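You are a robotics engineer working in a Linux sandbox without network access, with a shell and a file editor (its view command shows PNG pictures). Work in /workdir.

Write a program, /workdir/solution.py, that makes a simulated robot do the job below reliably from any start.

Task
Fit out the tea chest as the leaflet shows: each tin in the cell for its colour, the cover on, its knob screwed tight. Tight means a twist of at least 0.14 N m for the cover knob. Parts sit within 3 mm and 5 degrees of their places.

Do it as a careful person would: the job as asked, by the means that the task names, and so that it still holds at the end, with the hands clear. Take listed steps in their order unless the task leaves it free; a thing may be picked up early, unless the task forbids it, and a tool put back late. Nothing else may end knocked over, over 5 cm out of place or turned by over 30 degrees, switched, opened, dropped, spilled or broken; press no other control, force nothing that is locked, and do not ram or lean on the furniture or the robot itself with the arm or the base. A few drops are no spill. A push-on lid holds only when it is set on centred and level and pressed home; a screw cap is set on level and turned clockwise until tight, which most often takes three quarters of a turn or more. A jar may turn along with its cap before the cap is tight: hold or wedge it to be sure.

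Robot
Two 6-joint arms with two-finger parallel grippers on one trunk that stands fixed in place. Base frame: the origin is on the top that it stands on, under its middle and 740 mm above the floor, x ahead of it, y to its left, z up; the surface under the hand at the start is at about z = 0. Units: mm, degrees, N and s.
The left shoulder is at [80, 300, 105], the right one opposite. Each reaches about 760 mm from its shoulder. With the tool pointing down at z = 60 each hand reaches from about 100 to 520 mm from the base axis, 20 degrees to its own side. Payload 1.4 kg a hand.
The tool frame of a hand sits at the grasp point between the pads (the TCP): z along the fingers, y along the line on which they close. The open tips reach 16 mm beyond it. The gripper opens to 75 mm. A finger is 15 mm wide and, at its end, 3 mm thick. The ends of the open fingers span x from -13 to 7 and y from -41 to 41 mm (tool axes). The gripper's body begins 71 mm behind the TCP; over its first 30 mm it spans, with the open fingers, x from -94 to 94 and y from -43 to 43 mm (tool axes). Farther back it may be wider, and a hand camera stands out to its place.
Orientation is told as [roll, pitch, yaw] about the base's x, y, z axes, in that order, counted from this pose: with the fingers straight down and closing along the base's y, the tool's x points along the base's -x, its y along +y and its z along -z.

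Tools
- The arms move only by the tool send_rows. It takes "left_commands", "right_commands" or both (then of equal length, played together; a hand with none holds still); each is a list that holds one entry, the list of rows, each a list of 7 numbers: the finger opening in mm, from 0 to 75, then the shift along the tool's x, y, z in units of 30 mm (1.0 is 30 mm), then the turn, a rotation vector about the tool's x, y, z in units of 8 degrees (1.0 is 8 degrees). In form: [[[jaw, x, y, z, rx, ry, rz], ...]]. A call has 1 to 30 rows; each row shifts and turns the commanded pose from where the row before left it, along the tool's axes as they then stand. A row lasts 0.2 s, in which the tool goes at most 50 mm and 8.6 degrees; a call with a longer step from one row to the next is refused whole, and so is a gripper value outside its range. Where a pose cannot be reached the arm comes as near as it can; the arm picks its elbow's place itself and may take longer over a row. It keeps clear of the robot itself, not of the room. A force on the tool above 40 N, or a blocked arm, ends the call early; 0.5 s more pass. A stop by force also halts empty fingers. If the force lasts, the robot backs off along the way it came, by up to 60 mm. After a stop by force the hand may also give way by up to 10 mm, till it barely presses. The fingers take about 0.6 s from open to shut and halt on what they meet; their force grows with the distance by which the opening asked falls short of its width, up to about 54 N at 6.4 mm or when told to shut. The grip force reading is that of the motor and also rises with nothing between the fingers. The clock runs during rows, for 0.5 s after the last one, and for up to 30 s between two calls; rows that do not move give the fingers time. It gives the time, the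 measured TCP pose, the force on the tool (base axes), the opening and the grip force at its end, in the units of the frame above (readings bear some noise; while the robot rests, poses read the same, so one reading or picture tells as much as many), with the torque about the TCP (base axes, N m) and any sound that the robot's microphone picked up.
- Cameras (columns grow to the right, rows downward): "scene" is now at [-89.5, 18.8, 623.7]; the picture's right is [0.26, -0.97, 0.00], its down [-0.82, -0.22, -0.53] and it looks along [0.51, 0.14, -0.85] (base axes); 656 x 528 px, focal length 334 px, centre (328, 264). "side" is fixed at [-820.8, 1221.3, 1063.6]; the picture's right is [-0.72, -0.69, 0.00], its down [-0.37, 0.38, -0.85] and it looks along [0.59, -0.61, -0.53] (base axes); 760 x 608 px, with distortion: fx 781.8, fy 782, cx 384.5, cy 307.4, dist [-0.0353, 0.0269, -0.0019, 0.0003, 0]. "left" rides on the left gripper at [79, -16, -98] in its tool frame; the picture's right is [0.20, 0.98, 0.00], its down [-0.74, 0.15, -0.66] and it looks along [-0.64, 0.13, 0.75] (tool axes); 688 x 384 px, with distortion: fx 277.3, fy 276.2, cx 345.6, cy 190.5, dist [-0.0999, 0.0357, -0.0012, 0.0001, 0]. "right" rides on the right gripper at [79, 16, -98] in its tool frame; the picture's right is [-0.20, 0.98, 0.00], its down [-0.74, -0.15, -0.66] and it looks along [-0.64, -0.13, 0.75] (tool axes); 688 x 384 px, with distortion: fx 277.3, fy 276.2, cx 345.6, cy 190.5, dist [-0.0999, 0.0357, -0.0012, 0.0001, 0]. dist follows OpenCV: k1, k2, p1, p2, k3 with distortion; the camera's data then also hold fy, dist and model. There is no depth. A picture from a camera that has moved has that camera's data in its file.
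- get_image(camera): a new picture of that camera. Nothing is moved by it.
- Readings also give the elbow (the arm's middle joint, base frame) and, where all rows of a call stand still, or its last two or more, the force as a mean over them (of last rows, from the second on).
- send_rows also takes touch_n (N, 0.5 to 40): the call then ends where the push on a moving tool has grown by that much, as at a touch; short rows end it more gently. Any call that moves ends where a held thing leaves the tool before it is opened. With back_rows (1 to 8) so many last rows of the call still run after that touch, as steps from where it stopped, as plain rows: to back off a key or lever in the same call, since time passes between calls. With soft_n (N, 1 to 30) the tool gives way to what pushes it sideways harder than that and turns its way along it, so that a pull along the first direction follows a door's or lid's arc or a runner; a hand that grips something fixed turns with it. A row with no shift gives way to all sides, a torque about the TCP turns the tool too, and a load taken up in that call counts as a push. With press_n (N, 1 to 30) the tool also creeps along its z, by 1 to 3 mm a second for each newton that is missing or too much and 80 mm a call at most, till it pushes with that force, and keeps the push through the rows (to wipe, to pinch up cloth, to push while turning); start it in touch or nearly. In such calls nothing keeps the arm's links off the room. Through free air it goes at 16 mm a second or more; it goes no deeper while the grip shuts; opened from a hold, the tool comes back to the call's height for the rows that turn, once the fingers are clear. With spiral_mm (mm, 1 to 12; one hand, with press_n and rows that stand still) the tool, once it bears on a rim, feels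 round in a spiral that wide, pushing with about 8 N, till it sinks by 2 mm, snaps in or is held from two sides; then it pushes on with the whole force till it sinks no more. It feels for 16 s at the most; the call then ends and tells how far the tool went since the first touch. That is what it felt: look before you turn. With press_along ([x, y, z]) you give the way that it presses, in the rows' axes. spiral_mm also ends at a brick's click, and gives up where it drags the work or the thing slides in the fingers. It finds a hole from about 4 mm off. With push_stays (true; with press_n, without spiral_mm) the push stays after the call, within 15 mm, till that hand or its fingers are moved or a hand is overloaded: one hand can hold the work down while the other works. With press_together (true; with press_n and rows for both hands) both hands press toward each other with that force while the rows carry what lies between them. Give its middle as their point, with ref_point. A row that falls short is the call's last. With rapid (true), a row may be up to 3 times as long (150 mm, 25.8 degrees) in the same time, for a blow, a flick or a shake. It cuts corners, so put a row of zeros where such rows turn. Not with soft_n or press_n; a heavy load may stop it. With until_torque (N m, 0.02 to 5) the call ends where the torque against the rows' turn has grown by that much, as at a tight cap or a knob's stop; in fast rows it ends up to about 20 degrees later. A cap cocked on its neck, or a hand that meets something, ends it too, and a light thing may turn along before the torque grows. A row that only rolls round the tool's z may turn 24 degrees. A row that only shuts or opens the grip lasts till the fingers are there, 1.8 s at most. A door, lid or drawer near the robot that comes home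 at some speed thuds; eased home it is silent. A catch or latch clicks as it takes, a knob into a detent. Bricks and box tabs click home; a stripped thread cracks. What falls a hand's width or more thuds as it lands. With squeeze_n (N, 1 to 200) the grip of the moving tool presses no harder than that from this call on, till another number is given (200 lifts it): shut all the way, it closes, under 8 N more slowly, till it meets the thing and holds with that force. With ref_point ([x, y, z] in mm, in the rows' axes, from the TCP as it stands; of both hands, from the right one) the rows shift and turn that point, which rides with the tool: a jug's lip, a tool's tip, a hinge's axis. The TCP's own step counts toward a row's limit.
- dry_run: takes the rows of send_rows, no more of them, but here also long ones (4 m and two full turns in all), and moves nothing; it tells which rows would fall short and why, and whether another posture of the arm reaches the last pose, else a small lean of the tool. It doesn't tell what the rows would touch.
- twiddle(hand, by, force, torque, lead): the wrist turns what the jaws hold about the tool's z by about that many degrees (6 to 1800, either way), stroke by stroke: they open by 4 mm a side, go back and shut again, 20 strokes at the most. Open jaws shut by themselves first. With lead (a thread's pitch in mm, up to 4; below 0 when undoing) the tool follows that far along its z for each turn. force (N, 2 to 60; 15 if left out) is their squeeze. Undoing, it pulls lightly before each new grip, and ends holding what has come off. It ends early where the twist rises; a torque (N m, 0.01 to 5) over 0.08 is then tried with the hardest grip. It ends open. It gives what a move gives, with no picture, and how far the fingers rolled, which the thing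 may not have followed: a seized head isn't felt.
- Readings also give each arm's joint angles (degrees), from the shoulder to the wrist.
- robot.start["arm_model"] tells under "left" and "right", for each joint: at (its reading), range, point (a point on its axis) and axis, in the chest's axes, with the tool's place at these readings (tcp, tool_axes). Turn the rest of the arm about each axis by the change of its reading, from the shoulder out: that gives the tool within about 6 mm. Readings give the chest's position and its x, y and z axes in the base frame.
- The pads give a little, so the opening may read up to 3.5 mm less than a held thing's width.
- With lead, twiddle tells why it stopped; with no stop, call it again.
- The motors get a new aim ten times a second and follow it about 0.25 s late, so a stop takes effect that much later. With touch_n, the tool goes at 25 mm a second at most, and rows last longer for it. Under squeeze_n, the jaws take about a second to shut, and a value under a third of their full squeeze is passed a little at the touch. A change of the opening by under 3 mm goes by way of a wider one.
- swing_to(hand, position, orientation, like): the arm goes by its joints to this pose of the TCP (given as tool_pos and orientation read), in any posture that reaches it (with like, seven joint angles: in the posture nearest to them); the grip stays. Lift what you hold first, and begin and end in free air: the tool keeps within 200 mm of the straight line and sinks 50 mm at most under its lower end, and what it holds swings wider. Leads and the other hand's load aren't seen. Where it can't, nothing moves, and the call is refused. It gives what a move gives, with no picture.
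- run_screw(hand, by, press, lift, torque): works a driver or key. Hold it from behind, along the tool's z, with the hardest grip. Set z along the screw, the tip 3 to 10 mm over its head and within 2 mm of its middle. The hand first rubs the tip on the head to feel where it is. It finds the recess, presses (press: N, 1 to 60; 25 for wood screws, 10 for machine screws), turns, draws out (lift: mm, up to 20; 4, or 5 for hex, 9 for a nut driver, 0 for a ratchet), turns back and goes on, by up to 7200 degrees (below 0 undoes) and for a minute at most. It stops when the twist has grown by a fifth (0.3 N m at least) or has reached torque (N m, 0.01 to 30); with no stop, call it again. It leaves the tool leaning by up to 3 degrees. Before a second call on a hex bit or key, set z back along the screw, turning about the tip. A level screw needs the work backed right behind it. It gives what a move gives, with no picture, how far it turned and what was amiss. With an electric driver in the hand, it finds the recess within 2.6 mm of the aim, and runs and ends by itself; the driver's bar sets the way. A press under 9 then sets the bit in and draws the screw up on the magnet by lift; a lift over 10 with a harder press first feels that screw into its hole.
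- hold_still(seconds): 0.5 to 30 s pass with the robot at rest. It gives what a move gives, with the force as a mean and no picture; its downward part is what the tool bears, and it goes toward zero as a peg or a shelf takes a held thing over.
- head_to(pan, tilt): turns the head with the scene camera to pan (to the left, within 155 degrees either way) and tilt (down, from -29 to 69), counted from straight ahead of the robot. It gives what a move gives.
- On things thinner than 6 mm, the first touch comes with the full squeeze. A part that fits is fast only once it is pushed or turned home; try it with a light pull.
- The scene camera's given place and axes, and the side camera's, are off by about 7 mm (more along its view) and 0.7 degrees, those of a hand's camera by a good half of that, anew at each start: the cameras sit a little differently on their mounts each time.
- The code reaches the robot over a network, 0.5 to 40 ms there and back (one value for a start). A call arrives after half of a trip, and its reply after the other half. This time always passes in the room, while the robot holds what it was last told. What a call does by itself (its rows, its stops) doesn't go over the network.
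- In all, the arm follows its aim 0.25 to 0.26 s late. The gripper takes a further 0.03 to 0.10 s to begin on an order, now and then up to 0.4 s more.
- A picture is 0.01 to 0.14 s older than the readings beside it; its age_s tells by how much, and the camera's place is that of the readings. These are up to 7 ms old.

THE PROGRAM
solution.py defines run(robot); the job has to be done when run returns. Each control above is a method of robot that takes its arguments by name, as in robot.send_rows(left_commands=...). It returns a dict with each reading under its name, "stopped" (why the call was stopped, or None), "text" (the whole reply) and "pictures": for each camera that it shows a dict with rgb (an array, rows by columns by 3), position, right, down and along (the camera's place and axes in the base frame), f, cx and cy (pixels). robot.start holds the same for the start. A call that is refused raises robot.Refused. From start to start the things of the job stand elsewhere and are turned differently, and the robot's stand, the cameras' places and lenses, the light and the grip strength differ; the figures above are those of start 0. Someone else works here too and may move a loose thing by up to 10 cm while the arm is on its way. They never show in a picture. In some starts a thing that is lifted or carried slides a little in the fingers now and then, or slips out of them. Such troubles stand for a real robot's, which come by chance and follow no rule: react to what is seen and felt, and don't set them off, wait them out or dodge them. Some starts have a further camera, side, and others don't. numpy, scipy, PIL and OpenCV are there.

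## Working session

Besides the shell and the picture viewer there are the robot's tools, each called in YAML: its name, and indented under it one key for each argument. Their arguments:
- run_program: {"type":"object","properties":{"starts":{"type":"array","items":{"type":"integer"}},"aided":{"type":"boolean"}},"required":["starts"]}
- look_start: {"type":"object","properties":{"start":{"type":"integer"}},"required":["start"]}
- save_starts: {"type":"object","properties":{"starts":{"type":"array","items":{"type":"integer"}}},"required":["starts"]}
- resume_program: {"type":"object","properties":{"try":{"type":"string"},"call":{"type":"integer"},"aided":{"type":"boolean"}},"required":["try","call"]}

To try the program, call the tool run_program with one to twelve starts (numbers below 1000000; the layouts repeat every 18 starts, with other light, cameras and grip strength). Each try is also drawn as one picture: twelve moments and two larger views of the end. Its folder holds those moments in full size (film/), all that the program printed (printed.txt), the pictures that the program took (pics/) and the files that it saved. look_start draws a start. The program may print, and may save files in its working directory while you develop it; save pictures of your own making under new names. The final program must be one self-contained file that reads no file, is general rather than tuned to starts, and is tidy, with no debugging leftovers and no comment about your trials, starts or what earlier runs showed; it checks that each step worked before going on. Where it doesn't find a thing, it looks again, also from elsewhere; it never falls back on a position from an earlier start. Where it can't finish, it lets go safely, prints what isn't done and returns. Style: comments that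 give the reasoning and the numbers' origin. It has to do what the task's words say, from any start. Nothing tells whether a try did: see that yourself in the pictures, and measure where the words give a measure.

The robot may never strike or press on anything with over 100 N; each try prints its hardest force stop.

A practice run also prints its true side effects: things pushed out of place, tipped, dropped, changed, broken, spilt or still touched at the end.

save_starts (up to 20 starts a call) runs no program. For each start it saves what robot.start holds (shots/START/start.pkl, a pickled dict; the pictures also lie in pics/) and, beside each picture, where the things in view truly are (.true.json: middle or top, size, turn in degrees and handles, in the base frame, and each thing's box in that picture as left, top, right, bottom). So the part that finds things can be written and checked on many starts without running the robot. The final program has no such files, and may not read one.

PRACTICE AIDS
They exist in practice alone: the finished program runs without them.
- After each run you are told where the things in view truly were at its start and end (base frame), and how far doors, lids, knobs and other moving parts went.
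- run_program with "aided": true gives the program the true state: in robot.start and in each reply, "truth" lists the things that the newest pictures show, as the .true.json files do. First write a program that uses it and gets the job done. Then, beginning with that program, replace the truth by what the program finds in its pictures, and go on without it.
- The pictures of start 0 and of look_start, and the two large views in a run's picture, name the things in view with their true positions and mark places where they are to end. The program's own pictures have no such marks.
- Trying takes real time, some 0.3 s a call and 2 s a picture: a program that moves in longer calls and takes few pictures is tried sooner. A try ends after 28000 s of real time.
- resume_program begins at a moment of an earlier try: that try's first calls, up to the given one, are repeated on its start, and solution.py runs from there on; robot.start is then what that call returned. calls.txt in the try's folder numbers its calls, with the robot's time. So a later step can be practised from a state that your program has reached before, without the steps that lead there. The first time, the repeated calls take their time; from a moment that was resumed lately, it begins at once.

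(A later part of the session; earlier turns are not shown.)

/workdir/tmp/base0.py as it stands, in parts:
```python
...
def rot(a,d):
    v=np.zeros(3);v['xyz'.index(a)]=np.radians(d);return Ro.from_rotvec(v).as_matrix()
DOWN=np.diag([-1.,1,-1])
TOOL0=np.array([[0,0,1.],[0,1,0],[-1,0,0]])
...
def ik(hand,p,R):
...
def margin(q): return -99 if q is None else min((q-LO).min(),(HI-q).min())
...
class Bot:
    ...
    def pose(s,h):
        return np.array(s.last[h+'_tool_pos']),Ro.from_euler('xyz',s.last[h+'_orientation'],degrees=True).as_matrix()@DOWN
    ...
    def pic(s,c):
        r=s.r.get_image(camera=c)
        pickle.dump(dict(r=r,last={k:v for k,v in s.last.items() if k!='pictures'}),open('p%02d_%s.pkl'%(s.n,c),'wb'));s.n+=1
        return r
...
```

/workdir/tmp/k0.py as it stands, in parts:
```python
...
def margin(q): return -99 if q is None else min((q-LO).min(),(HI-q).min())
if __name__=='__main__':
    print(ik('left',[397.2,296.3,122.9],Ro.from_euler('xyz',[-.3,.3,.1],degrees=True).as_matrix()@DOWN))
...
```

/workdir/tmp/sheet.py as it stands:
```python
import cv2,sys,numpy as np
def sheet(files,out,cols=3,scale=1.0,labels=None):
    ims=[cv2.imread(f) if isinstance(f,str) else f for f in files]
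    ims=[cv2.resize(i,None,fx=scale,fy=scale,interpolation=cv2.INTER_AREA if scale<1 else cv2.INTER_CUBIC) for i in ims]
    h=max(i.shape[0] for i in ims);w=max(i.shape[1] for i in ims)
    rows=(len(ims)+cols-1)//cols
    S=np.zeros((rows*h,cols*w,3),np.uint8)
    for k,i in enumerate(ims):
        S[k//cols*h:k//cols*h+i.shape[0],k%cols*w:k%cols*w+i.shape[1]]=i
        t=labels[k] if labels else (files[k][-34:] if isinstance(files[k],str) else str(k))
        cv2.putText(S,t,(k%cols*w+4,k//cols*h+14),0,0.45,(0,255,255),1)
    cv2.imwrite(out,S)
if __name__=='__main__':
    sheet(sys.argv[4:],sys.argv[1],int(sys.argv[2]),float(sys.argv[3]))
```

run_program:
  starts: [4]
  aided: true

```text
start 4: the program ran to its end; ended at 25 s after 33 calls; force stops 0; side effects: none; picture: runs/002_start4/film.png
truly, at the start (base frame, mm): long divider middle [478.0, 15.0, 27.0], turned -90.0 degrees; short divider middle [248.0, 315.0, 27.0], turned -90.0 degrees; short divider middle [293.0, 315.0, 27.0], turned -90.0 degrees; short divider middle [338.0, 315.0, 27.0], turned -90.0 degrees; breakfast tea tin middle [252.0, -454.0, 35.0], turned 116.0 degrees; ginger tea tin middle [248.0, -205.0, 43.0], turned -147.0 degrees; lemon tea tin middle [262.0, -359.0, 43.0], turned -37.0 degrees; mint tea tin middle [73.0, -116.0, 35.0], turned -175.0 degrees; jasmine tea tin middle [174.0, -160.0, 35.0], turned -28.0 degrees; earl grey tea tin middle [491.0, -151.0, 43.0], turned 75.0 degrees; berry tea tin middle [466.0, -349.0, 43.0], turned 16.0 degrees; assam tea tin middle [353.0, -267.0, 43.0], turned -106.0 degrees; chest cover middle [443.0, 307.0, 56.0], turned -90.0 degrees; cover knob middle [159.0, -116.0, 16.0], turned 15.0 degrees;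 prep board middle [363.0, 15.0, 11.0], turned -90.0 degrees; tea chest middle [338.0, 15.0, 33.0], turned -90.0 degrees
truly, at the end (base frame, mm): long divider middle [478.0, 15.0, 27.0], turned -90.0 degrees; short divider middle [248.0, 338.0, 27.0], turned -91.0 degrees; short divider middle [293.0, 315.0, 27.0], turned -90.0 degrees; short divider middle [338.0, 315.0, 27.0], turned -90.0 degrees; breakfast tea tin middle [252.0, -454.0, 35.0], turned 116.0 degrees; ginger tea tin middle [248.0, -205.0, 43.0], turned -148.0 degrees; lemon tea tin middle [262.0, -359.0, 43.0], turned -37.0 degrees; mint tea tin middle [73.0, -116.0, 35.0], turned -175.0 degrees; jasmine tea tin middle [174.0, -160.0, 35.0], turned -28.0 degrees; earl grey tea tin middle [491.0, -151.0, 43.0], turned 75.0 degrees; berry tea tin middle [466.0, -349.0, 43.0], turned 16.0 degrees; assam tea tin middle [353.0, -267.0, 43.0], turned -106.0 degrees; chest cover middle [446.0, 322.0, 56.0], turned -90.0 degrees; cover knob middle [159.0, -116.0, 16.0], turned 15.0 degrees; tea chest middle [159.0, 160.0, 30.0], turned -97.0 degrees; prep board middle [363.0, 15.0, 11.0], turned -90.0 degrees
 0.0, 73.7, 81.8, 89.6, 0.8]
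right_elbow: [193.1, -299.0, 342.9]
left joints allow a turn about the tool's z of: [120.0, -120.0]
chest position: [-0.0, -0.1, 105.0]
chest axes: [[1.0, 0.0, 0.0], [0.0, 1.0, 0.0], [0.0, 0.0, 1.0]]
head pan, tilt: [-3.1, 57.4]
['stopped', 'text', 'clock', 'left_tool_pos', 'left_orientation', 'left_ft_force', 'left_mean force', 'left_moment', 'left_gripper_width', 'left_gripper_force', 'left_joint angles', 'left_elbow', 'right_tool_pos', 'right_orientation', 'right_ft_force', 'right_mean force', 'right_moment', 'right_gripper_width', 'right_gripper_force', 'right_joint angles', 'right_elbow', "left joints allow a turn about the tool's z of", 'chest position', 'chest axes', 'head pan, tilt', 'truth', 'pictures']
left to [380. 296. 170.] m10 err [ 0.6  0.6 -1.6] [-0.2  0.4 -0. ] F [2.9, 0.4, 1.2] None 3.2 []
right to [ 330. -330.  200.] m15 err [ 0.7  0.2 -0.6] [-0.4  0.5 -0.4] F [1.6, -0.6, 1.5] None 4.3 []
left to [454.1  28.5 205.8] m-99 err [-8.5 29.1 -0.8] [-1.1  0.9  1.7] F [-2.4, 2.3, -2.1] None 6.3 []
taken ['stopped', 'text', 'taken', 'truth', 'pictures']
left to [558.6 127.  243.3] m-99 err [-107.6  -61.5  -39.7] [-0.8 -0.  12. ] F [-3.9, 2.0, -2.2] None 7.1 []
left to [558.6 -13.  243.3] m-99 err [-106.8   76.9  -41.2] [-0.6  0.1 11.9] F [-2.2, 2.1, -0.6] None 7.9 []
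left to [536.1 127.  153.3] m6 err [-131.    65.4  -44.1] [-0.4  0.1 12.2] F [2.3, -1.2, 1.5] None 9.4 []
left to [536.1   7.  153.3] m-99 err [-110.1   71.5  -42.8] [-1.2 -0.  11.8] F [-3.4, 2.5, -1.5] None 10.8 []
left to [518.6 127.   83.3] m34 err [-107.7   29.9  -13.4] [-7.3 -6.8  9.6] F [-0.5, -7.5, 9.7] None 12.2 []
left to [518.6   7.   83.3] m-99 err [-97.2  72.5 -32.2] [-1.1 -3.4 13.4] F [-1.2, 3.8, 1.4] None 13.6 []
left to [338.  15. 150.] m16 err [-100.2   26.5  -44. ] [-0.6 -1.1 12. ] F [1.8, -1.0, 1.5] None 15.4 []
left to [338.  15. 100.] m17 err [-106.1   29.3  -41.1] [-1.3 -0.  11.7] F [1.7, -0.8, 1.0] None 16.4 []
left to [338.  15. 100.] m6 err [-85.1   3.6 -33.9] [-8.1 -4.4 13.6] F [2.4, -1.9, 3.2] None 19.4 []
left to [260. 315. 110.] m16 err [-113.5  -78.4  -47.7] [ -4.7  -4.9 -10.6] F [2.1, -7.6, 1.7] None 22.1 []
left to [240. 315.  75.] m23 err [-93.5 -78.5 -12.7] [ -4.8  -4.9 -10.5] F [2.8, -4.6, 1.8] None 22.8 []
left to [300. 315. 150.] m7 err [-116.5  -75.3  -15.5] [ -1.5   0.1 -10.1] F [-0.6, -0.9, -2.5] None 24.0 []
left to [430. 307. 135.] m22 err [-123.5  -96.8  -15. ] [ -1.2   0.6 -10.2] F [-1.2, 0.3, -0.5] None 25.4 []
```

```bash
cd /workdir/runs/002_start4; ls . pics | head -60; head -30 printed.txt | cut -c1-400; cut -c1-300 calls.txt | head -12
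```

```text
.:
calls.txt
film
film.png
p00_left.pkl
p01_left.pkl
p02_left.pkl
p03_left.pkl
p04_left.pkl
p05_left.pkl
p06_left.pkl
p07_left.pkl
p08_left.pkl
p09_left.pkl
p10_scene.pkl
p11_left.pkl
p12_left.pkl
p13_left.pkl
pics
printed.txt
solution.py

pics:
000_left.json
000_left.png
000_right.json
000_right.png
000_scene.json
000_scene.png
000_side.json
000_side.png
008_left.json
008_left.png
010_left.json
010_left.png
012_left.json
012_left.png
014_left.json
014_left.png
016_left.json
016_left.png
019_left.json
019_left.png
021_left.json
021_left.png
023_left.json
023_left.png
025_left.json
025_left.png
028_left.json
028_left.png
029_scene.json
029_scene.png
031_left.json
031_left.png
033_left.json
033_left.png
037_left.json
037_left.png
['Refused', 'start']
left to [393.4 295.8 121.6] m7 err [-0.1 -0.2  0. ] [-0.   0.  -0.1] F [-0.3, 0.0, -0.1] None 0.8 []
left to [393.4 295.8 121.6] m7 err [-0.1 -0.2  0. ] [-0.   0.  -0.1] F [-0.3, -0.2, 0.0] None 1.5 []
left to [393.4 295.8 121.6] m7 err [-0.1 -0.2  0. ] [-0.   0.  -0.1] F [0.0, -0.2, -0.8] None 2.3 []
clock: 2.3
left_tool_pos: [393.3, 295.6, 121.6]
left_orientation: [-0.4, 1.1, 0.0]
left_ft_force: [0.0, -0.2, -0.8]
left_mean force: [-0.24, -0.15, 0.35]
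left_moment: [0.01, -0.02, -0.01]
left_gripper_width: 75.0
left_gripper_force: 0.1
left_joint angles: [0.5, 24.7, 0.0, 75.4, 81.0, 89.6, 0.5]
left_elbow: [190.0, 298.9, 345.1]
right_tool_pos: [396.7, -295.6, 124.1]
right_orientation: [0.4, 1.0, -0.4]
right_ft_force: [0.1, 0.6, 0.8]
right_mean force: [-0.09, -0.11, 0.42]
right_moment: [0.01, 0.02, -0.02]
right_gripper_width: 75.0
right_gripper_force: 0.0
right_joint angles: [0.5, 25.4, 0.0, 73.7, 81.8, 89.6, 0.8]
right_elbow: [193.1, -299.0, 342.9]
left joints allow a turn about the tool's z of: [120.0, -120.0]
chest position: [-0.0, -0.1, 105.0]
chest axes: [[1.0, 0.0, 0.0], [0.0, 1.0, 0.0], [0.0, 0.0, 1.0]]
head pan, tilt: [-3.1, 57.4]
['stopped', 'text', 'clock', 'left_tool_pos', 'left_orientation', 'left_ft_force', 'left_mean force', 'left_moment', 'left_gripper_width', 'left_gripper_force', 'left_joint angles', 'left_elbow', 'right_tool_pos', 'right_orientation', 'right_ft_force', 'right_mean force', 'right_moment', 'right_gripper_width', 'right_gripper_force', 'right_joint angles', 'right_elbow', "left joints allow a turn ab
left to [380. 296. 170.] m10 err [ 0.6  0.6 -1.6] [-0.2  0.4 -0. ] F [2.9, 0.4, 1.2] None 3.2 []
right to [ 330. -330.  200.] m15 err [ 0.7  0.2 -0.6] [-0.4  0.5 -0.4] F [1.6, -0.6, 1.5] None 4.3 []
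1 0.8 s send_rows
2 1.5 s send_rows
3 2.3 s send_rows
4 3.2 s send_rows
5 4.3 s send_rows
6 6.3 s send_rows
7 6.3 s get_image
8 7.1 s send_rows
9 7.1 s get_image
10 7.9 s send_rows
11 7.9 s get_image
12 9.4 s send_rows
```

```bash
cd /workdir/runs/002_start4; python3 -c "
import sys;sys.path.insert(0,'/workdir/tmp')
from sheet import *
import glob
fs=sorted(glob.glob('pics/*left.png'))
print(fs)
sheet([cv2.imread(f)[::-1,::-1].copy() for f in fs[1:5]],'/workdir/tmp/a.png',2,1.4)"
```

```text
['pics/000_left.png', 'pics/008_left.png', 'pics/010_left.png', 'pics/012_left.png', 'pics/014_left.png', 'pics/016_left.png', 'pics/019_left.png', 'pics/021_left.png', 'pics/023_left.png', 'pics/025_left.png', 'pics/028_left.png', 'pics/031_left.png', 'pics/033_left.png', 'pics/037_left.png']
```

View /workdir/tmp/a.png

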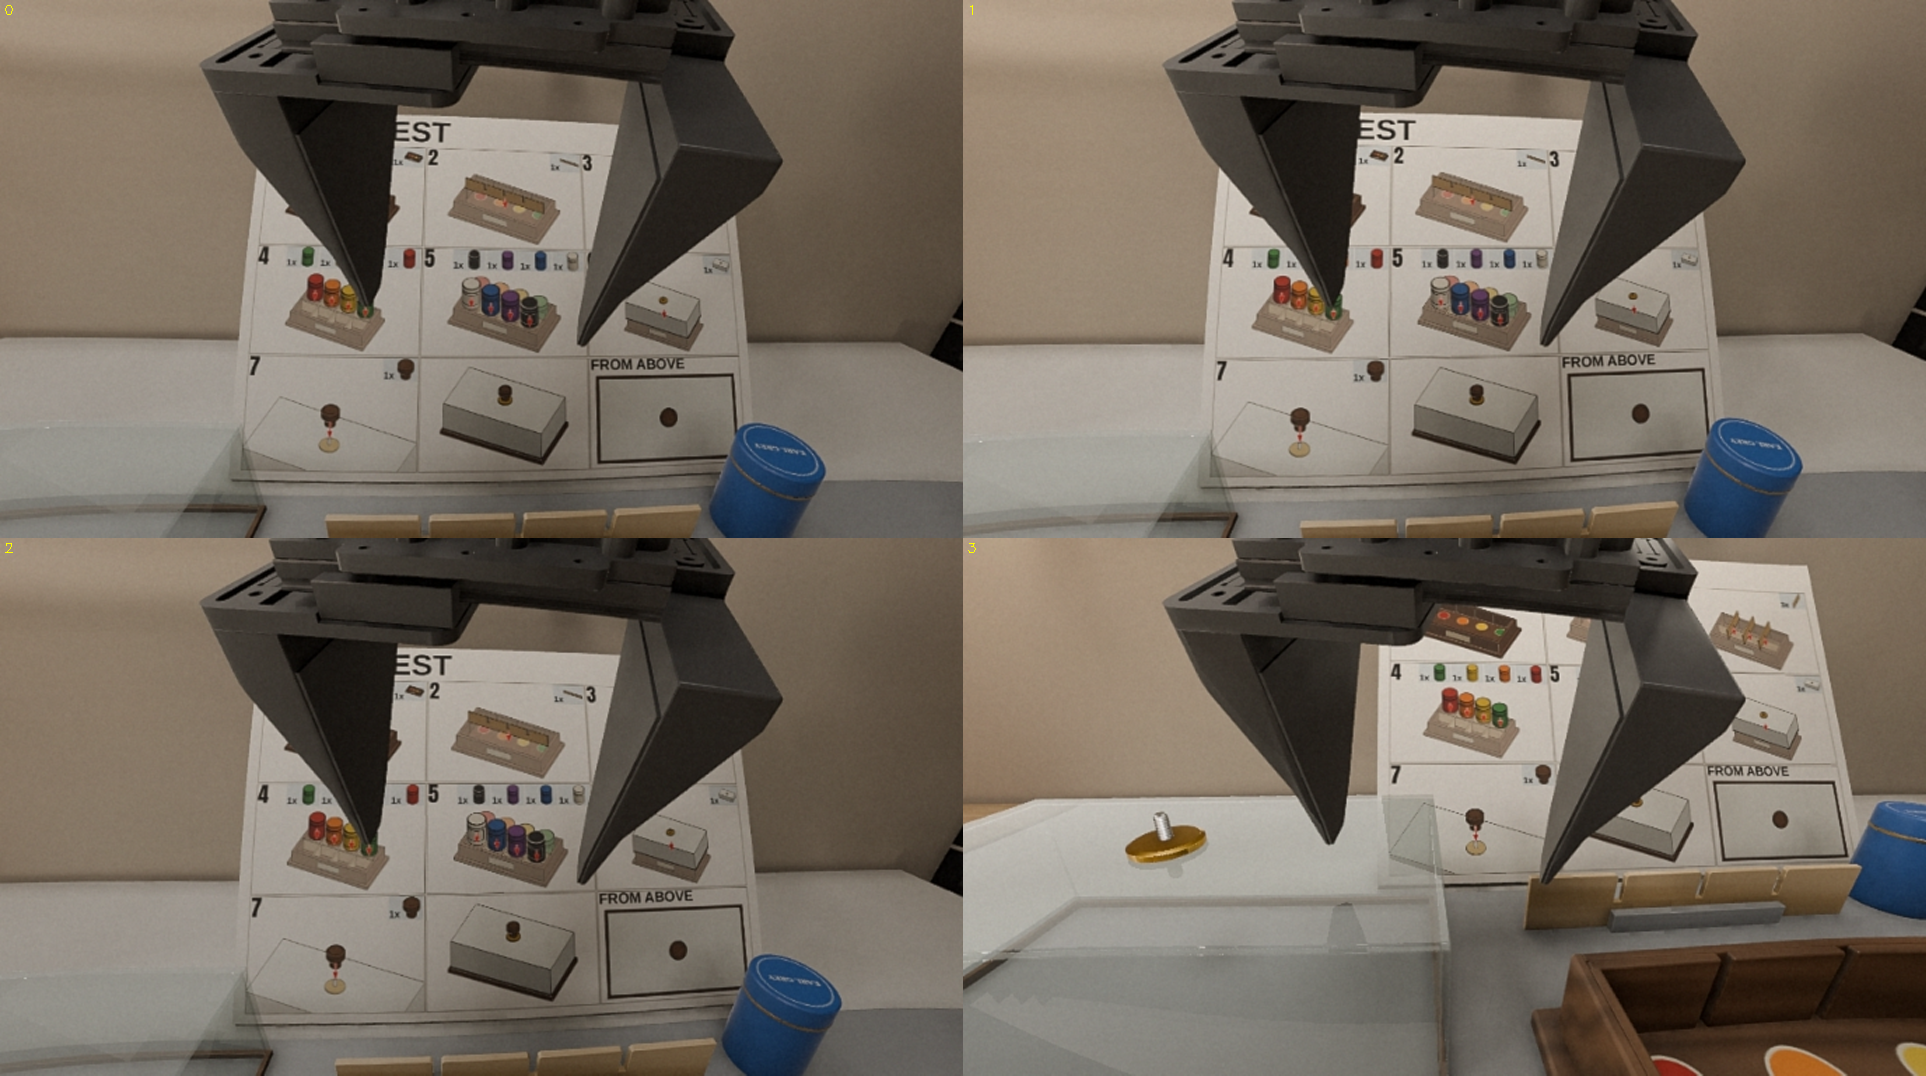

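```bash
cd /workdir; cat >> tmp/base0.py <<'E'
def fk(hand,q):
    s=1 if hand=='left' else -1
    R=rot('z',-s*q[0]);p=np.array([60,300*s,105.])+R@[20,0,0]
    R=R@rot('y',q[1]);p=p+R@[0,0,264]
    R=R@rot('y',q[2]-90);p=p+R@[245,0,60]
    R=R@rot('y',q[3]);p=p+R@[74,0,0]
    R=R@rot('z',q[4]-90)@rot('x',-s*q[5])@TOOL0
    return p+R@[44,0,166.3],R
def jgo(s,h,p,R,zmin=0,**kw):
    q0=ik(h,*s.cmd[h]);q1=ik(h,p,R)
    if margin(q1)<2: print('skip',p);return False
    n=1
    while True:
        P=[fk(h,q0+(q1-q0)*k/n) for k in range(n+1)]
        rows=[[s.jaw[h],*(a[1].T@(b[0]-a[0])/30),*(Ro.from_matrix(a[1].T@b[1]).as_rotvec(degrees=True)/8)] for a,b in zip(P,P[1:])]
        r=np.array(rows)
        if np.linalg.norm(r[:,1:4],axis=1).max()<1.2 and np.linalg.norm(r[:,4:],axis=1).max()<1: break
        n+=1
    if min(x[0][2] for x in P)<zmin: print('low');return False
    for k in range(0,n,30): s.last=s.r.send_rows(**{h+'_commands':[r[k:k+30].tolist()]},**kw)
    s.cmd[h]=(np.array(p,float),R)
    pm,Rm=s.pose(h)
    print(h[0],np.array(p),'err',pm-p,Ro.from_matrix(Rm@R.T).as_rotvec(degrees=True),'dq',ik(h,pm,Rm)-q1,'F',s.last[h+'_ft_force'],s.last['stopped'],s.last['clock'])
    if np.linalg.norm(pm-p)>15: raise SystemError(s.last['text'])
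    return True
Bot.jgo=jgo
E
cat tmp/base0.py > solution.py; cat >> solution.py <<'E'
def run(robot):
    b=Bot(robot)
    T={t['name']:t for t in robot.start['truth']} if isinstance(robot.start['truth'],list) else None
    y0=15
    rng=np.random.default_rng(0)
    park={'left':([300,330,200],rot('y',-20)@DOWN),'right':([300,-330,200],rot('y',-20)@DOWN)}
    for h in park: b.jgo(h,*park[h])
    b.pic('scene')
    for h in park:
        sg=1 if h=='left' else -1
        k=0
        while k<28:
            R=Ro.from_rotvec([*rng.uniform(-35,35,2),0],degrees=True).as_matrix()@rot('z',-sg*45+rng.uniform(-115,115))@DOWN
            al=R@[-.64,.13*sg,.75]
            look=R@[-.45,.1*sg,.89]
            if look[2]>-0.82: continue
            c=np.array([338+rng.uniform(-15,15),y0+rng.uniform(-40,40),14])-look*rng.uniform(190,270)
            p=c-R@[79,-16*sg,-98]
            if p[2]<105 or p[0]>440 or p[1]*sg<-60 or abs(p[1])>130 or margin(ik(h,p,R))<3: continue
            if b.jgo(h,p,R,zmin=100): b.pic(h);k+=1
        b.jgo(h,*park[h])
E
```

```text
(no output)
```

run_program:
  starts: [4,7]
  aided: true

```text
start 4: the program ran to its end; ended at 156 s after 117 calls; force stops 0; side effects: none; picture: runs/003_start4/film.png
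truly, at the start (base frame, mm): long divider middle [478.0, 15.0, 27.0], turned -90.0 degrees; short divider middle [248.0, 315.0, 27.0], turned -90.0 degrees; short divider middle [293.0, 315.0, 27.0], turned -90.0 degrees; short divider middle [338.0, 315.0, 27.0], turned -90.0 degrees; breakfast tea tin middle [252.0, -454.0, 35.0], turned 116.0 degrees; ginger tea tin middle [248.0, -205.0, 43.0], turned -147.0 degrees; lemon tea tin middle [262.0, -359.0, 43.0], turned -37.0 degrees; mint tea tin middle [73.0, -116.0, 35.0], turned -175.0 degrees; jasmine tea tin middle [174.0, -160.0, 35.0], turned -28.0 degrees; earl grey tea tin middle [491.0, -151.0, 43.0], turned 75.0 degrees; berry tea tin middle [466.0, -349.0, 43.0], turned 16.0 degrees; assam tea tin middle [353.0, -267.0, 43.0], turned -106.0 degrees; chest cover middle [443.0, 307.0, 56.0], turned -90.0 degrees; cover knob middle [159.0, -116.0, 16.0], turned 15.0 degrees; prep board middle [363.0, 15.0, 11.0], turned -90.0 degrees; tea chest middle [338.0, 15.0, 33.0], turned -90.0 degrees
truly, at the end (base frame, mm): long divider middle [478.0, 15.0, 27.0], turned -90.0 degrees; short divider middle [248.0, 315.0, 27.0], turned -90.0 degrees; short divider middle [293.0, 315.0, 27.0], turned -90.0 degrees; short divider middle [338.0, 315.0, 27.0], turned -90.0 degrees; breakfast tea tin middle [252.0, -454.0, 35.0], turned 116.0 degrees; ginger tea tin middle [248.0, -205.0, 43.0], turned -147.0 degrees; lemon tea tin middle [262.0, -359.0, 43.0], turned -37.0 degrees; mint tea tin middle [73.0, -116.0, 35.0], turned -175.0 degrees; jasmine tea tin middle [174.0, -160.0, 35.0], turned -28.0 degrees; earl grey tea tin middle [491.0, -151.0, 43.0], turned 75.0 degrees; berry tea tin middle [466.0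, -349.0, 43.0], turned 16.0 degrees; assam tea tin middle [353.0, -267.0, 43.0], turned -106.0 degrees; chest cover middle [443.0, 307.0, 56.0], turned -90.0 degrees; cover knob middle [159.0, -116.0, 16.0], turned 15.0 degrees; tea chest middle [338.0, 15.0, 33.0], turned -90.0 degrees; prep board middle [363.0, 15.0, 11.0], turned -90.0 degrees
] err [-0.7 -2.6  0.7] [ 0.9  0.5 -1. ] dq [-0.3 -0.7  0.4 -0.2  0.9  0.6] F [-0.2, -2.5, -0.5] None 112.5
r [329.1 -18.4 143.4] err [-0.1  0.4 -4.6] [-1.2  0.3  0.5] dq [ 0.2  1.  -0.3  0.5 -0.4 -0.4] F [1.0, 1.5, -0.2] None 114.7
r [299.5  10.1 134.7] err [-2.1  1.1 -1.8] [-0.4  0.4  0.5] dq [ 0.3  0.4 -0.2  0.3  0.1 -0.2] F [2.2, 2.7, 1.7] None 119.1
r [284.2  42.1 121.5] err [ 1.7 -2.6  1.5] [-0.  -0.6 -0.8] dq [-0.2 -0.7  0.7 -0.3 -0.6  0.5] F [-1.5, -2.5, -2.0] None 120.7
r [312.5 -30.7 152.3] err [ 0.4  0.3 -2.2] [-0.   0.8 -0.6] dq [-0.3  0.7 -0.6  0.5  0.6  0.5] F [1.5, 3.0, 1.0] None 125.3
r [329.4  17.3 112.6] err [-0.7 -1.5  2.3] [ 0.  -0.8  0.6] dq [ 0.2 -1.1  1.5 -0.8 -0.7 -0.4] F [-2.2, -3.6, -1.5] None 126.7
r [308.8  37.  115.7] err [-1.1 -1.1 -4.5] [-1.   0.1  0.7] dq [ 0.2  0.6  0.   0.3 -0.5 -0.6] F [-1.2, 0.9, 0.6] None 130.8
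r [305.2   1.2 123.4] err [-0.4 -1.6  1.1] [ 0.6  0.3 -0.6] dq [-0.3 -0.6  0.4 -0.1  0.5  0.4] F [-0.2, -0.2, 0.7] None 134.2
r [284.   26.  119.6] err [ 0.3 -0.7 -3.5] [ 0.   0.5 -0.7] dq [-0.3  0.5 -0.1  0.1  0.5  0.6] F [0.2, 3.1, 0.6] None 135.4
r [299.4 -40.1 150.3] err [-0.2 -1.1 -1.7] [-0.5 -0.2  0.8] dq [ 0.2 -0.2  0.7 -0.4 -0.5 -0.6] F [-0.1, 0.4, -0.4] None 138.3
r [297.    5.2 113.3] err [-0.1 -1.5 -3.3] [-0.3  0.4 -0.8] dq [-0.2  0.6 -0.3  0.5  0.3  0.7] F [1.1, -0.4, 0.6] None 141.7
r [298.5   0.9 125.6] err [-1.3 -1.4 -6. ] [-1.7  0.   0.5] dq [ 0.3  0.8  0.7  0.1 -0.6 -0.3] F [-0.7, -0.2, -2.0] None 142.7
r [347.5 -25.7 126.3] err [-0.4 -0.3 -1.6] [-0.7  0.1 -0.6] dq [ 0.2  0.6 -0.4  0.5 -0.5  0.7] F [1.5, 2.5, 1.9] None 144.1
r [292.7 -10.2 121.4] err [ 1.1 -0.4  4.5] [0.5 0.3 0.2] dq [-0.4 -0.5 -0.6  0.5  0.6 -0.5] F [1.4, 1.6, 1.3] None 145.7
low
low
r [346.6   6.8 123.4] err [-2.2 -0.6  2. ] [ 0.3 -0.6 -0.2] dq [ 0.3 -1.1  1.3 -0.8 -0.4  0.5] F [-2.5, -4.2, -2.0] None 146.9
r [329.7 -64.3 139.4] err [-1.9  2.6 -2.2] [-0.1  0.5  0. ] dq [ 0.4  0.5 -0.3  0.2  0.2  0.4] F [1.0, 1.5, 1.2] None 148.1
r [306.4  10.7 121.9] err [-1.4 -3.7  0.7] [-0.   0.6  0.1] dq [-0.2 -0.7  0.6  0.3  0.6 -0.2] F [-0.8, -1.5, -0.4] None 149.3
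low
low
r [314.    9.6 113.6] err [-2.4 -0.9  1.3] [0.6 0.4 0.4] dq [ 0.1 -1.1  1.2 -0.7  0.6 -0.4] F [-1.5, -3.8, -1.4] None 150.6
low
r [303.2   9.  105.3] err [ 0.4 -0.8 -3.2] [ 0.2  0.4 -0.7] dq [-0.3  0.3  0.  -0.2  0.5  0.4] F [-0.1, 1.2, 0.4] None 151.8
r [ 300 -330  200] err [ 0.6 -0.7  1.1] [-0.7  0.3  0.7] dq [ 0.3  0.4 -0.6  0.4 -0.5 -0.6] F [2.1, 0.3, 3.1] None 156.2

start 7: the program ran to its end; ended at 153 s after 117 calls; force stops 0; side effects: none; picture: runs/003_start7/film.png
truly, at the start (base frame, mm): long divider middle [478.0, 15.0, 27.0], turned -90.0 degrees; short divider middle [248.0, 315.0, 27.0], turned -90.0 degrees; short divider middle [293.0, 315.0, 27.0], turned -90.0 degrees; short divider middle [338.0, 315.0, 27.0], turned -90.0 degrees; breakfast tea tin middle [353.0, -386.0, 43.0], turned 114.0 degrees; ginger tea tin middle [374.0, -164.0, 43.0], turned 45.0 degrees; lemon tea tin middle [299.0, -180.0, 43.0], turned 180.0 degrees; mint tea tin middle [454.0, -171.0, 43.0], turned 18.0 degrees; jasmine tea tin middle [454.0, -336.0, 43.0], turned -77.0 degrees; earl grey tea tin middle [179.0, -145.0, 39.0], turned 60.0 degrees; berry tea tin middle [65.0, -70.0, 35.0], turned 5.0 degrees; assam tea tin middle [138.0, -377.0, 35.0], turned 40.0 degrees; chest cover middle [443.0, 307.0, 56.0], turned -90.0 degrees; cover knob middle [115.0, 28.0, 16.0], turned -32.0 degrees; prep board middle [363.0, 15.0, 11.0], turned -90.0 degrees; tea chest middle [338.0, 15.0, 33.0], turned -90.0 degrees
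truly, at the end (base frame, mm): long divider middle [478.0, 15.0, 27.0], turned -90.0 degrees; short divider middle [248.0, 315.0, 27.0], turned -90.0 degrees; short divider middle [293.0, 315.0, 27.0], turned -90.0 degrees; short divider middle [338.0, 315.0, 27.0], turned -90.0 degrees; breakfast tea tin middle [353.0, -386.0, 43.0], turned 114.0 degrees; ginger tea tin middle [374.0, -164.0, 43.0], turned 45.0 degrees; lemon tea tin middle [299.0, -180.0, 43.0], turned 180.0 degrees; mint tea tin middle [454.0, -171.0, 43.0], turned 18.0 degrees; jasmine tea tin middle [454.0, -336.0, 43.0], turned -77.0 degrees; earl grey tea tin middle [179.0, -145.0, 39.0], turned 60.0 degrees; berry tea tin middle [65.0, -70.0, 35.0], turned 5.0 degrees; assam tea tin middle [138.0, -377.0, 35.0], turned 40.0 degrees; chest cover middle [443.0, 307.0, 56.0], turned -90.0 degrees; cover knob middle [115.0, 28.0, 16.0], turned -32.0 degrees; tea chest middle [338.0, 15.0, 33.0], turned -90.0 degrees; prep board middle [363.0, 15.0, 11.0], turned -90.0 degrees
7.4] err [-0.2 -3.4  1.2] [ 1.   0.2 -0.8] dq [-0.3 -1.1  1.1 -0.7  0.6  0.5] F [-1.0, -6.4, -0.7] None 110.6
r [329.1 -18.4 143.4] err [ 0.1 -0.5 -3. ] [-1.3  0.3  0.6] dq [ 0.2  0.9 -0.6  0.9 -0.5 -0.6] F [0.8, 1.4, 0.5] None 112.7
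r [299.5  10.1 134.7] err [-1.3  0.8 -1.8] [-0.3  0.6  0.7] dq [ 0.1  0.6 -0.4  0.4  0.4 -0.6] F [1.1, 2.8, 1.6] None 116.9
r [284.2  42.1 121.5] err [ 2.  -3.   1.7] [-0.  -0.4 -0.6] dq [-0.3 -0.6  0.4 -0.1 -0.4  0.2] F [-2.7, -4.3, -1.6] None 118.4
r [312.5 -30.7 152.3] err [-0.1  0.9 -2.7] [ 0.1  0.9 -0.5] dq [-0.2  0.7 -0.6  0.5  0.8  0.5] F [1.9, 1.0, 0.7] None 123.0
r [329.4  17.3 112.6] err [-0.1 -1.6  2.8] [ 0.1 -0.5  0.8] dq [ 0.1 -1.1  1.2 -0.6 -0.4 -0.7] F [-1.3, -4.2, -2.0] None 124.3
r [308.8  37.  115.7] err [ 0.  -0.8 -5. ] [-1.1  0.2  0.4] dq [ 0.1  0.9 -0.4  0.5 -0.5 -0.4] F [-0.6, -0.9, -0.6] None 128.3
r [305.2   1.2 123.4] err [ 0.1 -1.1  1.5] [ 0.8  0.1 -0.6] dq [-0.3 -0.6  0.4 -0.3  0.4  0.3] F [-0.2, -2.0, 0.3] None 131.7
r [284.   26.  119.6] err [-0.1 -0.7 -2.9] [-0.5  0.9 -0.5] dq [-0.3  0.7 -0.7  0.8  0.7  0.3] F [0.3, 2.5, 1.1] None 132.8
r [299.4 -40.1 150.3] err [-0.  -1.3 -5.8] [-1.   0.2  0.6] dq [ 0.1  0.4  0.9 -0.4 -0.4 -0.5] F [-0.7, 0.4, -1.1] None 135.6
r [297.    5.2 113.3] err [ 0.6 -1.6 -2.7] [-0.1  0.5 -0.4] dq [-0.3  0.2  0.1  0.1  0.5  0.1] F [1.1, 0.0, -1.0] None 138.9
r [298.5   0.9 125.6] err [ 0.2 -1.6 -4.9] [-1.4 -0.3  0.4] dq [ 0.1  0.6  0.7 -0.3 -0.7 -0.3] F [-0.2, 2.4, 0.1] None 140.0
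r [347.5 -25.7 126.3] err [ 0.5  0.1 -2.3] [-0.7  0.3 -0.4] dq [ 0.1  0.8 -0.6  0.5 -0.4  0.4] F [1.1, 2.0, -0.1] None 141.3
r [292.7 -10.2 121.4] err [1.4 0.1 5.1] [0.7 0.2 0.5] dq [-0.4 -0.6 -0.4  0.2  0.7 -0.9] F [0.9, 0.3, 1.8] None 142.8
low
low
r [346.6   6.8 123.4] err [-1.2 -2.7  2.2] [ 0.2 -0.7 -0. ] dq [ 0.1 -1.4  1.8 -0.9 -0.4  0. ] F [-2.0, -2.9, -1.2] None 144.0
r [329.7 -64.3 139.4] err [-1.6  0.7 -1.5] [-0.3  0.8 -0.2] dq [ 0.1  0.6 -0.5  0.7  0.3  0.4] F [1.3, 3.0, -0.1] None 145.2
r [306.4  10.7 121.9] err [-2.7 -5.2  0.6] [-0.   0.6  0.1] dq [-0.2 -1.2  1.2  0.2  0.6 -0.1] F [-1.5, -3.8, -1.2] None 146.3
low
low
r [314.    9.6 113.6] err [-2.5 -1.2  1.2] [0.3 0.5 0.3] dq [ 0.1 -0.9  1.  -0.3  0.6 -0.3] F [-1.8, -3.7, -1.9] None 147.5
low
r [303.2   9.  105.3] err [ 0.2 -1.  -4.4] [-0.3  0.5 -0.8] dq [-0.3  0.8 -0.4  0.3  0.5  0.6] F [0.9, 2.1, 0.2] None 148.7
r [ 300 -330  200] err [ 0.8 -1.5  0.7] [-0.7  0.2  0.5] dq [ 0.1  0.4 -0.5  0.2 -0.5 -0.5] F [1.1, 0.1, 0.5] None 153.0
```

```bash
cd /workdir/runs/003_start4; python3 -c "
import sys;sys.path.insert(0,'/workdir/tmp')
from sheet import *
import glob
fs=sorted(glob.glob('pics/*left.png'));gs=sorted(glob.glob('pics/*right.png'))
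sheet([cv2.imread(f)[::-1,::-1].copy() for f in fs[1:7]+gs[1:4]],'/workdir/tmp/a.png',3,1)"
```

```text
(no output)
```

View /workdir/tmp/a.png

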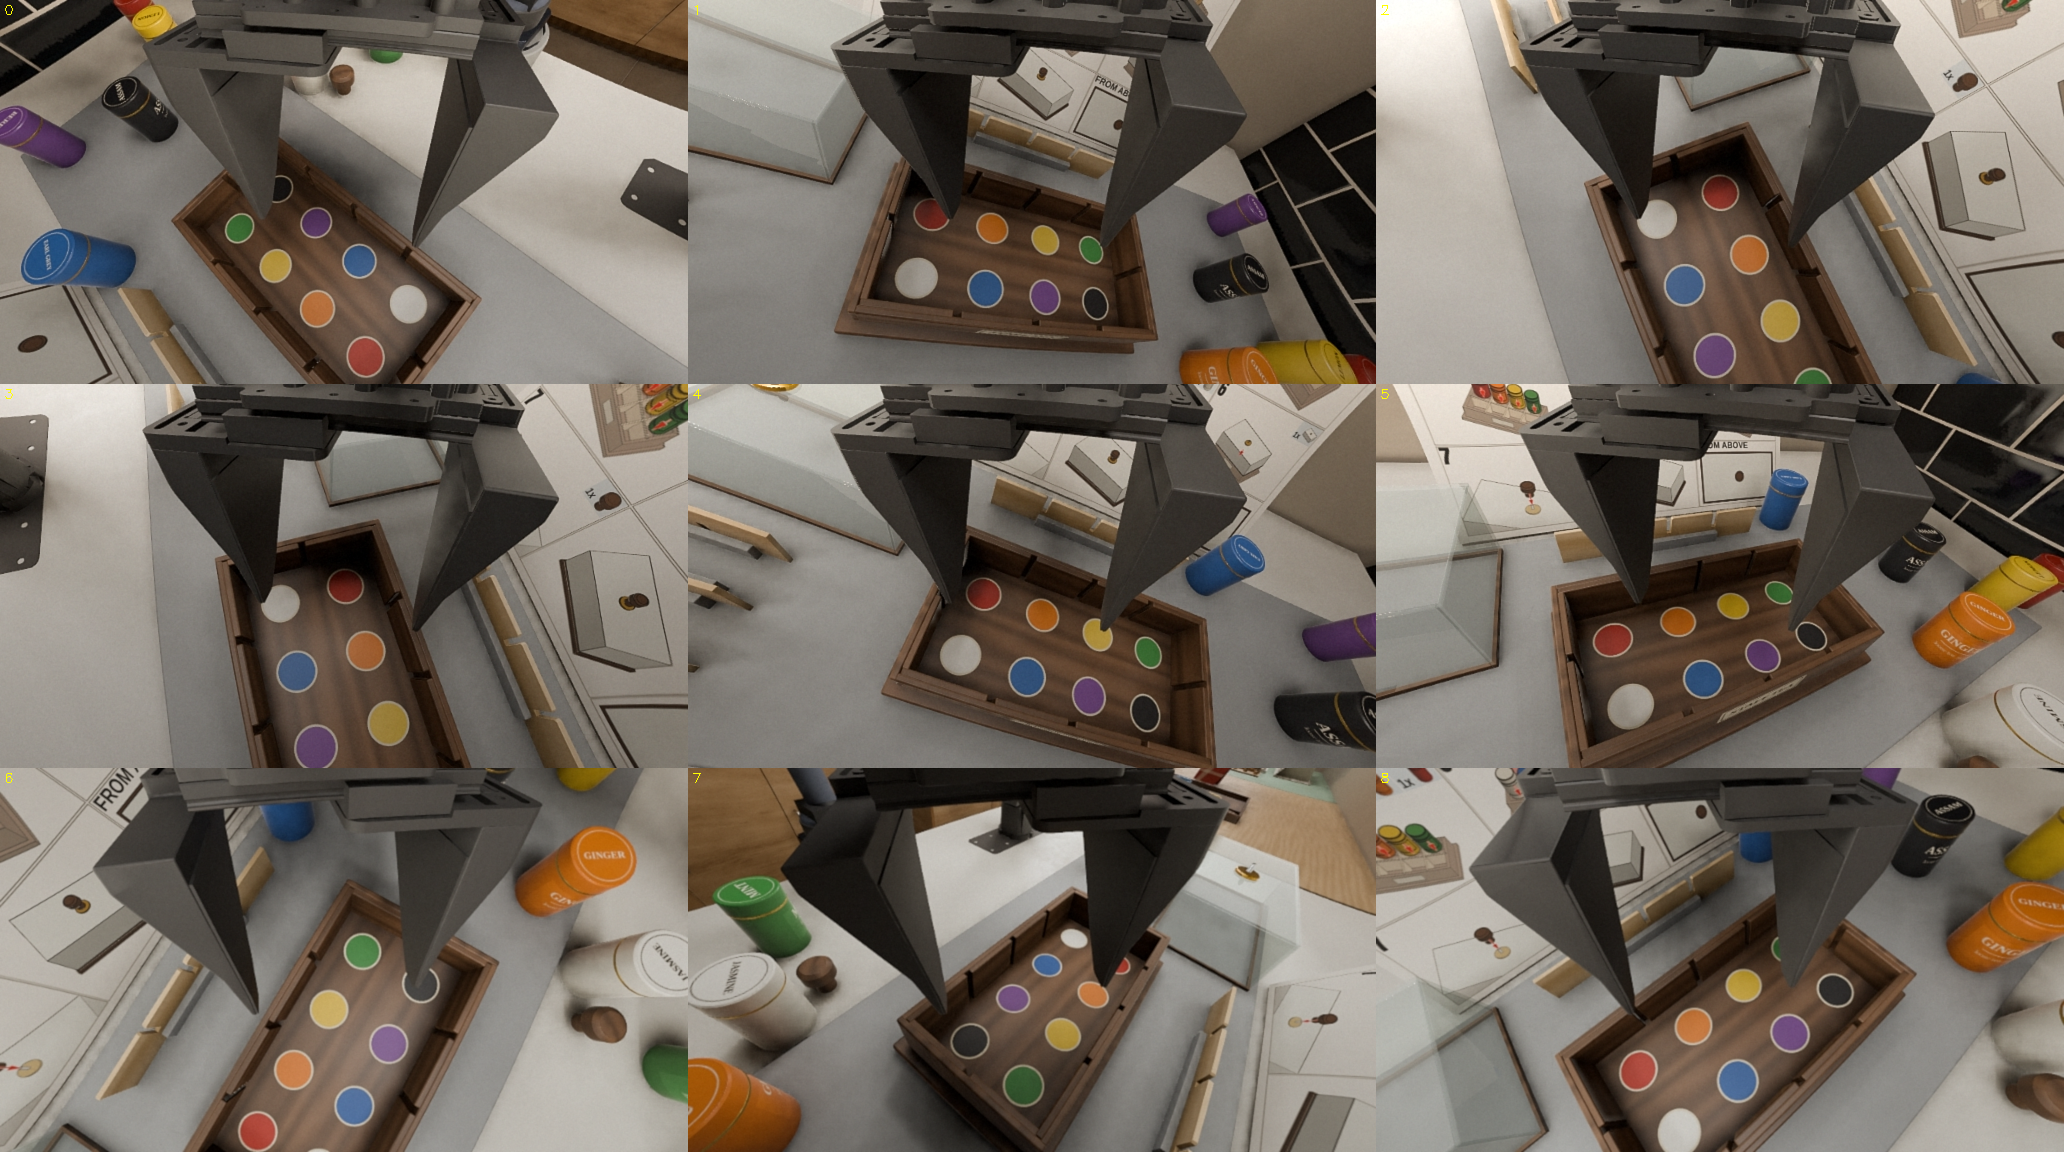

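```bash
cd /workdir; cat > tmp/cal0.py <<'E'
import sys;sys.path.insert(0,'/workdir/tmp')
from base0 import *
import cv2,glob,itertools
from scipy.optimize import least_squares
from scipy.ndimage import map_coordinates
np.set_printoptions(precision=2,suppress=True,linewidth=170)
def proj(p,R,t,P):
    c=(np.asarray(P)-t)@R;x,y=c[...,0]/c[...,2],c[...,1]/c[...,2]
    k1,k2,p1,p2,k3=p.get('dist',np.zeros(5));r=x*x+y*y;g=1+r*(k1+r*(k2+r*k3))
    return np.stack([p['f']*(x*g+2*p1*x*y+p2*(r+2*x*x))+p['cx']-OFF,p.get('fy',p['f'])*(y*g+p1*(r+2*y*y)+2*p2*x*y)+p['cy']-OFF],-1)
OFF=0.5
def ray(p,R,uv):
    K=np.array([[p['f'],0,p['cx']-OFF],[0,p.get('fy',p['f']),p['cy']-OFF],[0,0,1]])
    u=cv2.undistortPointsIter(np.array(uv,float).reshape(-1,1,2),K,np.array(p.get('dist',np.zeros(5)),float),None,None,(3,30,1e-9)).reshape(-1,2)
    return np.c_[u,np.ones(len(u))]@R.T
DOTS=np.array([[28*a,84-56*k,0] for a in(1,-1) for k in range(4)],float)
def blobs(rgb):
    g=cv2.GaussianBlur(rgb.max(2),(0,0),.7);out=[]
    for th in range(60,220,12):
        cs,hi=cv2.findContours((g>th).astype(np.uint8),cv2.RETR_CCOMP,cv2.CHAIN_APPROX_NONE)
        for c,h in zip(cs,hi[0] if hi is not None else []):
            if h[3]>=0 or not 40<len(c)<250: continue
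            e=cv2.fitEllipse(c);A=cv2.contourArea(c)
            if abs(A/(np.pi/4*e[1][0]*e[1][1]+1e-9)-1)<.02 and e[1][0]>.4*e[1][1] and all(np.hypot(*(np.array(e[0])-o))>5 for o in out): out.append(np.array(e[0]))
    return np.array(out)
def chestpose(p,C,rad=15):
    R=np.array([p['right'],p['down'],p['along']]).T;R=Ro.from_matrix(R).as_matrix();t=np.array(p['position'])
    uv=blobs(p['rgb']);d=ray(p,R,uv);X=(t+d*((C[2]-t[2])/d[:,2])[:,None]-C);z=X[:,0]+1j*X[:,1];m=DOTS[:,0]+1j*DOTS[:,1]
    best=(0,)
    for i,j in itertools.combinations(range(len(z)),2):
        for a,b in itertools.permutations(range(8),2):
            s=(z[j]-z[i])/(m[b]-m[a])
            if abs(s-1)>.2: continue
            o=z[i]-s*m[a];D=abs((s*m+o)[:,None]-z);sc=(D.min(1)<8).sum()-abs(o)/100
            if sc>best[0]: best=(sc,np.where(D.min(1)<8)[0],D.argmin(1))
    if best[0]<3.2: return None
    idx=best[1];u=uv[best[2][idx]]
    def cam(x): return Ro.from_rotvec(x[:3],degrees=True).as_matrix()@R,t+x[3:6]
    x=least_squares(lambda x:np.r_[(proj(p,*cam(x),C+DOTS[idx])-u).ravel(),x/[30,30,30,100,100,100]],np.zeros(6)).x
    x=np.r_[x,rad];g=cv2.GaussianBlur(p['rgb'].astype(np.float32).mean(2),(0,0),.6)
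    an=np.arange(24)*np.pi/12;U=np.tile(np.c_[np.cos(an),np.sin(an),0*an],(len(idx),1));B=np.repeat(C+DOTS[idx],24,0)
    for it in range(3):
        a=proj(p,*cam(x),B+U*x[6]);tn=proj(p,*cam(x),B+U*x[6]+np.cross(U,[0,0,.1]))-a;n=tn[:,::-1]*[1,-1];n/=np.linalg.norm(n,axis=1)[:,None]
        n*=np.sign(((a-proj(p,*cam(x),B))*n).sum(1))[:,None]
        s=np.arange(-3,3.01,.1);Q=a[:,None]+n[:,None]*s[:,None];pr=map_coordinates(g,[Q[...,1],Q[...,0]],order=3);gr=-np.gradient(pr,axis=1)
        e=a+n*s[gr.argmax(1)][:,None]
        r=least_squares(lambda x:((proj(p,*cam(x),B+U*x[6])-e)*n).sum(1),x,loss='cauchy',f_scale=.3);x=r.x
    return cam(x),x,len(idx),np.median(abs(r.fun)),(B,U,e,n)
if __name__=='__main__':
  for run,y0 in [(a,float(b)) for a,b in zip(sys.argv[1::2],sys.argv[2::2])]:
    out=[]
    for f in sorted(glob.glob(run+'/p*_left.pkl')+glob.glob(run+'/p*_right.pkl')):
        d=pickle.load(open(f,'rb'));h=f.split('_')[-1][:-4];p=d['r']['pictures'][h]
        r=chestpose(p,np.array([338,y0,16.]))
        if r is None: continue
        if len(out)%6==0: print(f[-13:],r[1],r[2],'%.2f'%r[3])
        out.append(dict(f=f,h=h,p=p,cam=r[0],x=r[1],obs=r[4],last=d['last'],n=r[2]))
    print(len(out));pickle.dump(out,open(run+'/cal.pk','wb'))
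E
python3 tmp/cal0.py runs/003_start4 15 runs/003_start7 15
```

```text
/p01_left.pkl [ -1.37  -2.88   1.06 -14.71  -6.28   1.46  15.88] 6 0.10
/p07_left.pkl [ -1.48  -2.92   1.06 -13.97  -9.45  -5.3   15.94] 6 0.09
/p14_left.pkl [ -0.58  -3.4    0.89 -11.13 -11.71  -7.29  15.88] 7 0.09
/p21_left.pkl [ 0.25 -3.66  0.89 -8.64 -7.47 -2.41 15.87] 6 0.02
/p28_left.pkl [-0.36 -2.53  1.25 -7.   -7.13 -0.23 15.85] 4 0.02
p35_right.pkl [-3.26  0.55  3.93 13.15  8.78 -2.6  15.94] 6 0.09
p42_right.pkl [-3.48  0.17  3.9   9.52 11.2  -3.46 16.03] 5 0.09
p49_right.pkl [-3.74  0.76  4.18 13.43 10.27 -1.89 15.94] 6 0.01
p55_right.pkl [-2.83  0.91  4.34 14.82  8.18 -1.87 15.92] 6 0.09
50
/p01_left.pkl [-1.33 -0.41  3.21 -9.52  2.85 -8.19 15.96] 7 0.10
/p07_left.pkl [-0.83  0.05  3.5  -7.16 -4.06 -7.2  16.01] 7 0.10
/p13_left.pkl [-0.54  1.05  3.55 -0.47 -6.74 -4.45 15.89] 4 0.09
/p19_left.pkl [-0.4   1.41  2.57  2.89 -3.77  1.8  16.01] 7 0.10
/p26_left.pkl [-1.   -0.29  3.09 -9.7   2.57 -7.83 15.9 ] 5 0.09
p33_right.pkl [-0.98 -0.27 -1.63 -5.68  0.3  -6.12 15.84] 6 0.09
p39_right.pkl [-1.   -0.23 -1.24 -3.84  5.46 -4.69 15.85] 6 0.08
p47_right.pkl [-0.61 -0.37 -1.13  2.53  3.71 -6.37 15.82] 4 0.09
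p53_right.pkl [-0.74 -0.07 -1.27 -5.46  4.35 -4.05 15.89] 5 0.08
52
```

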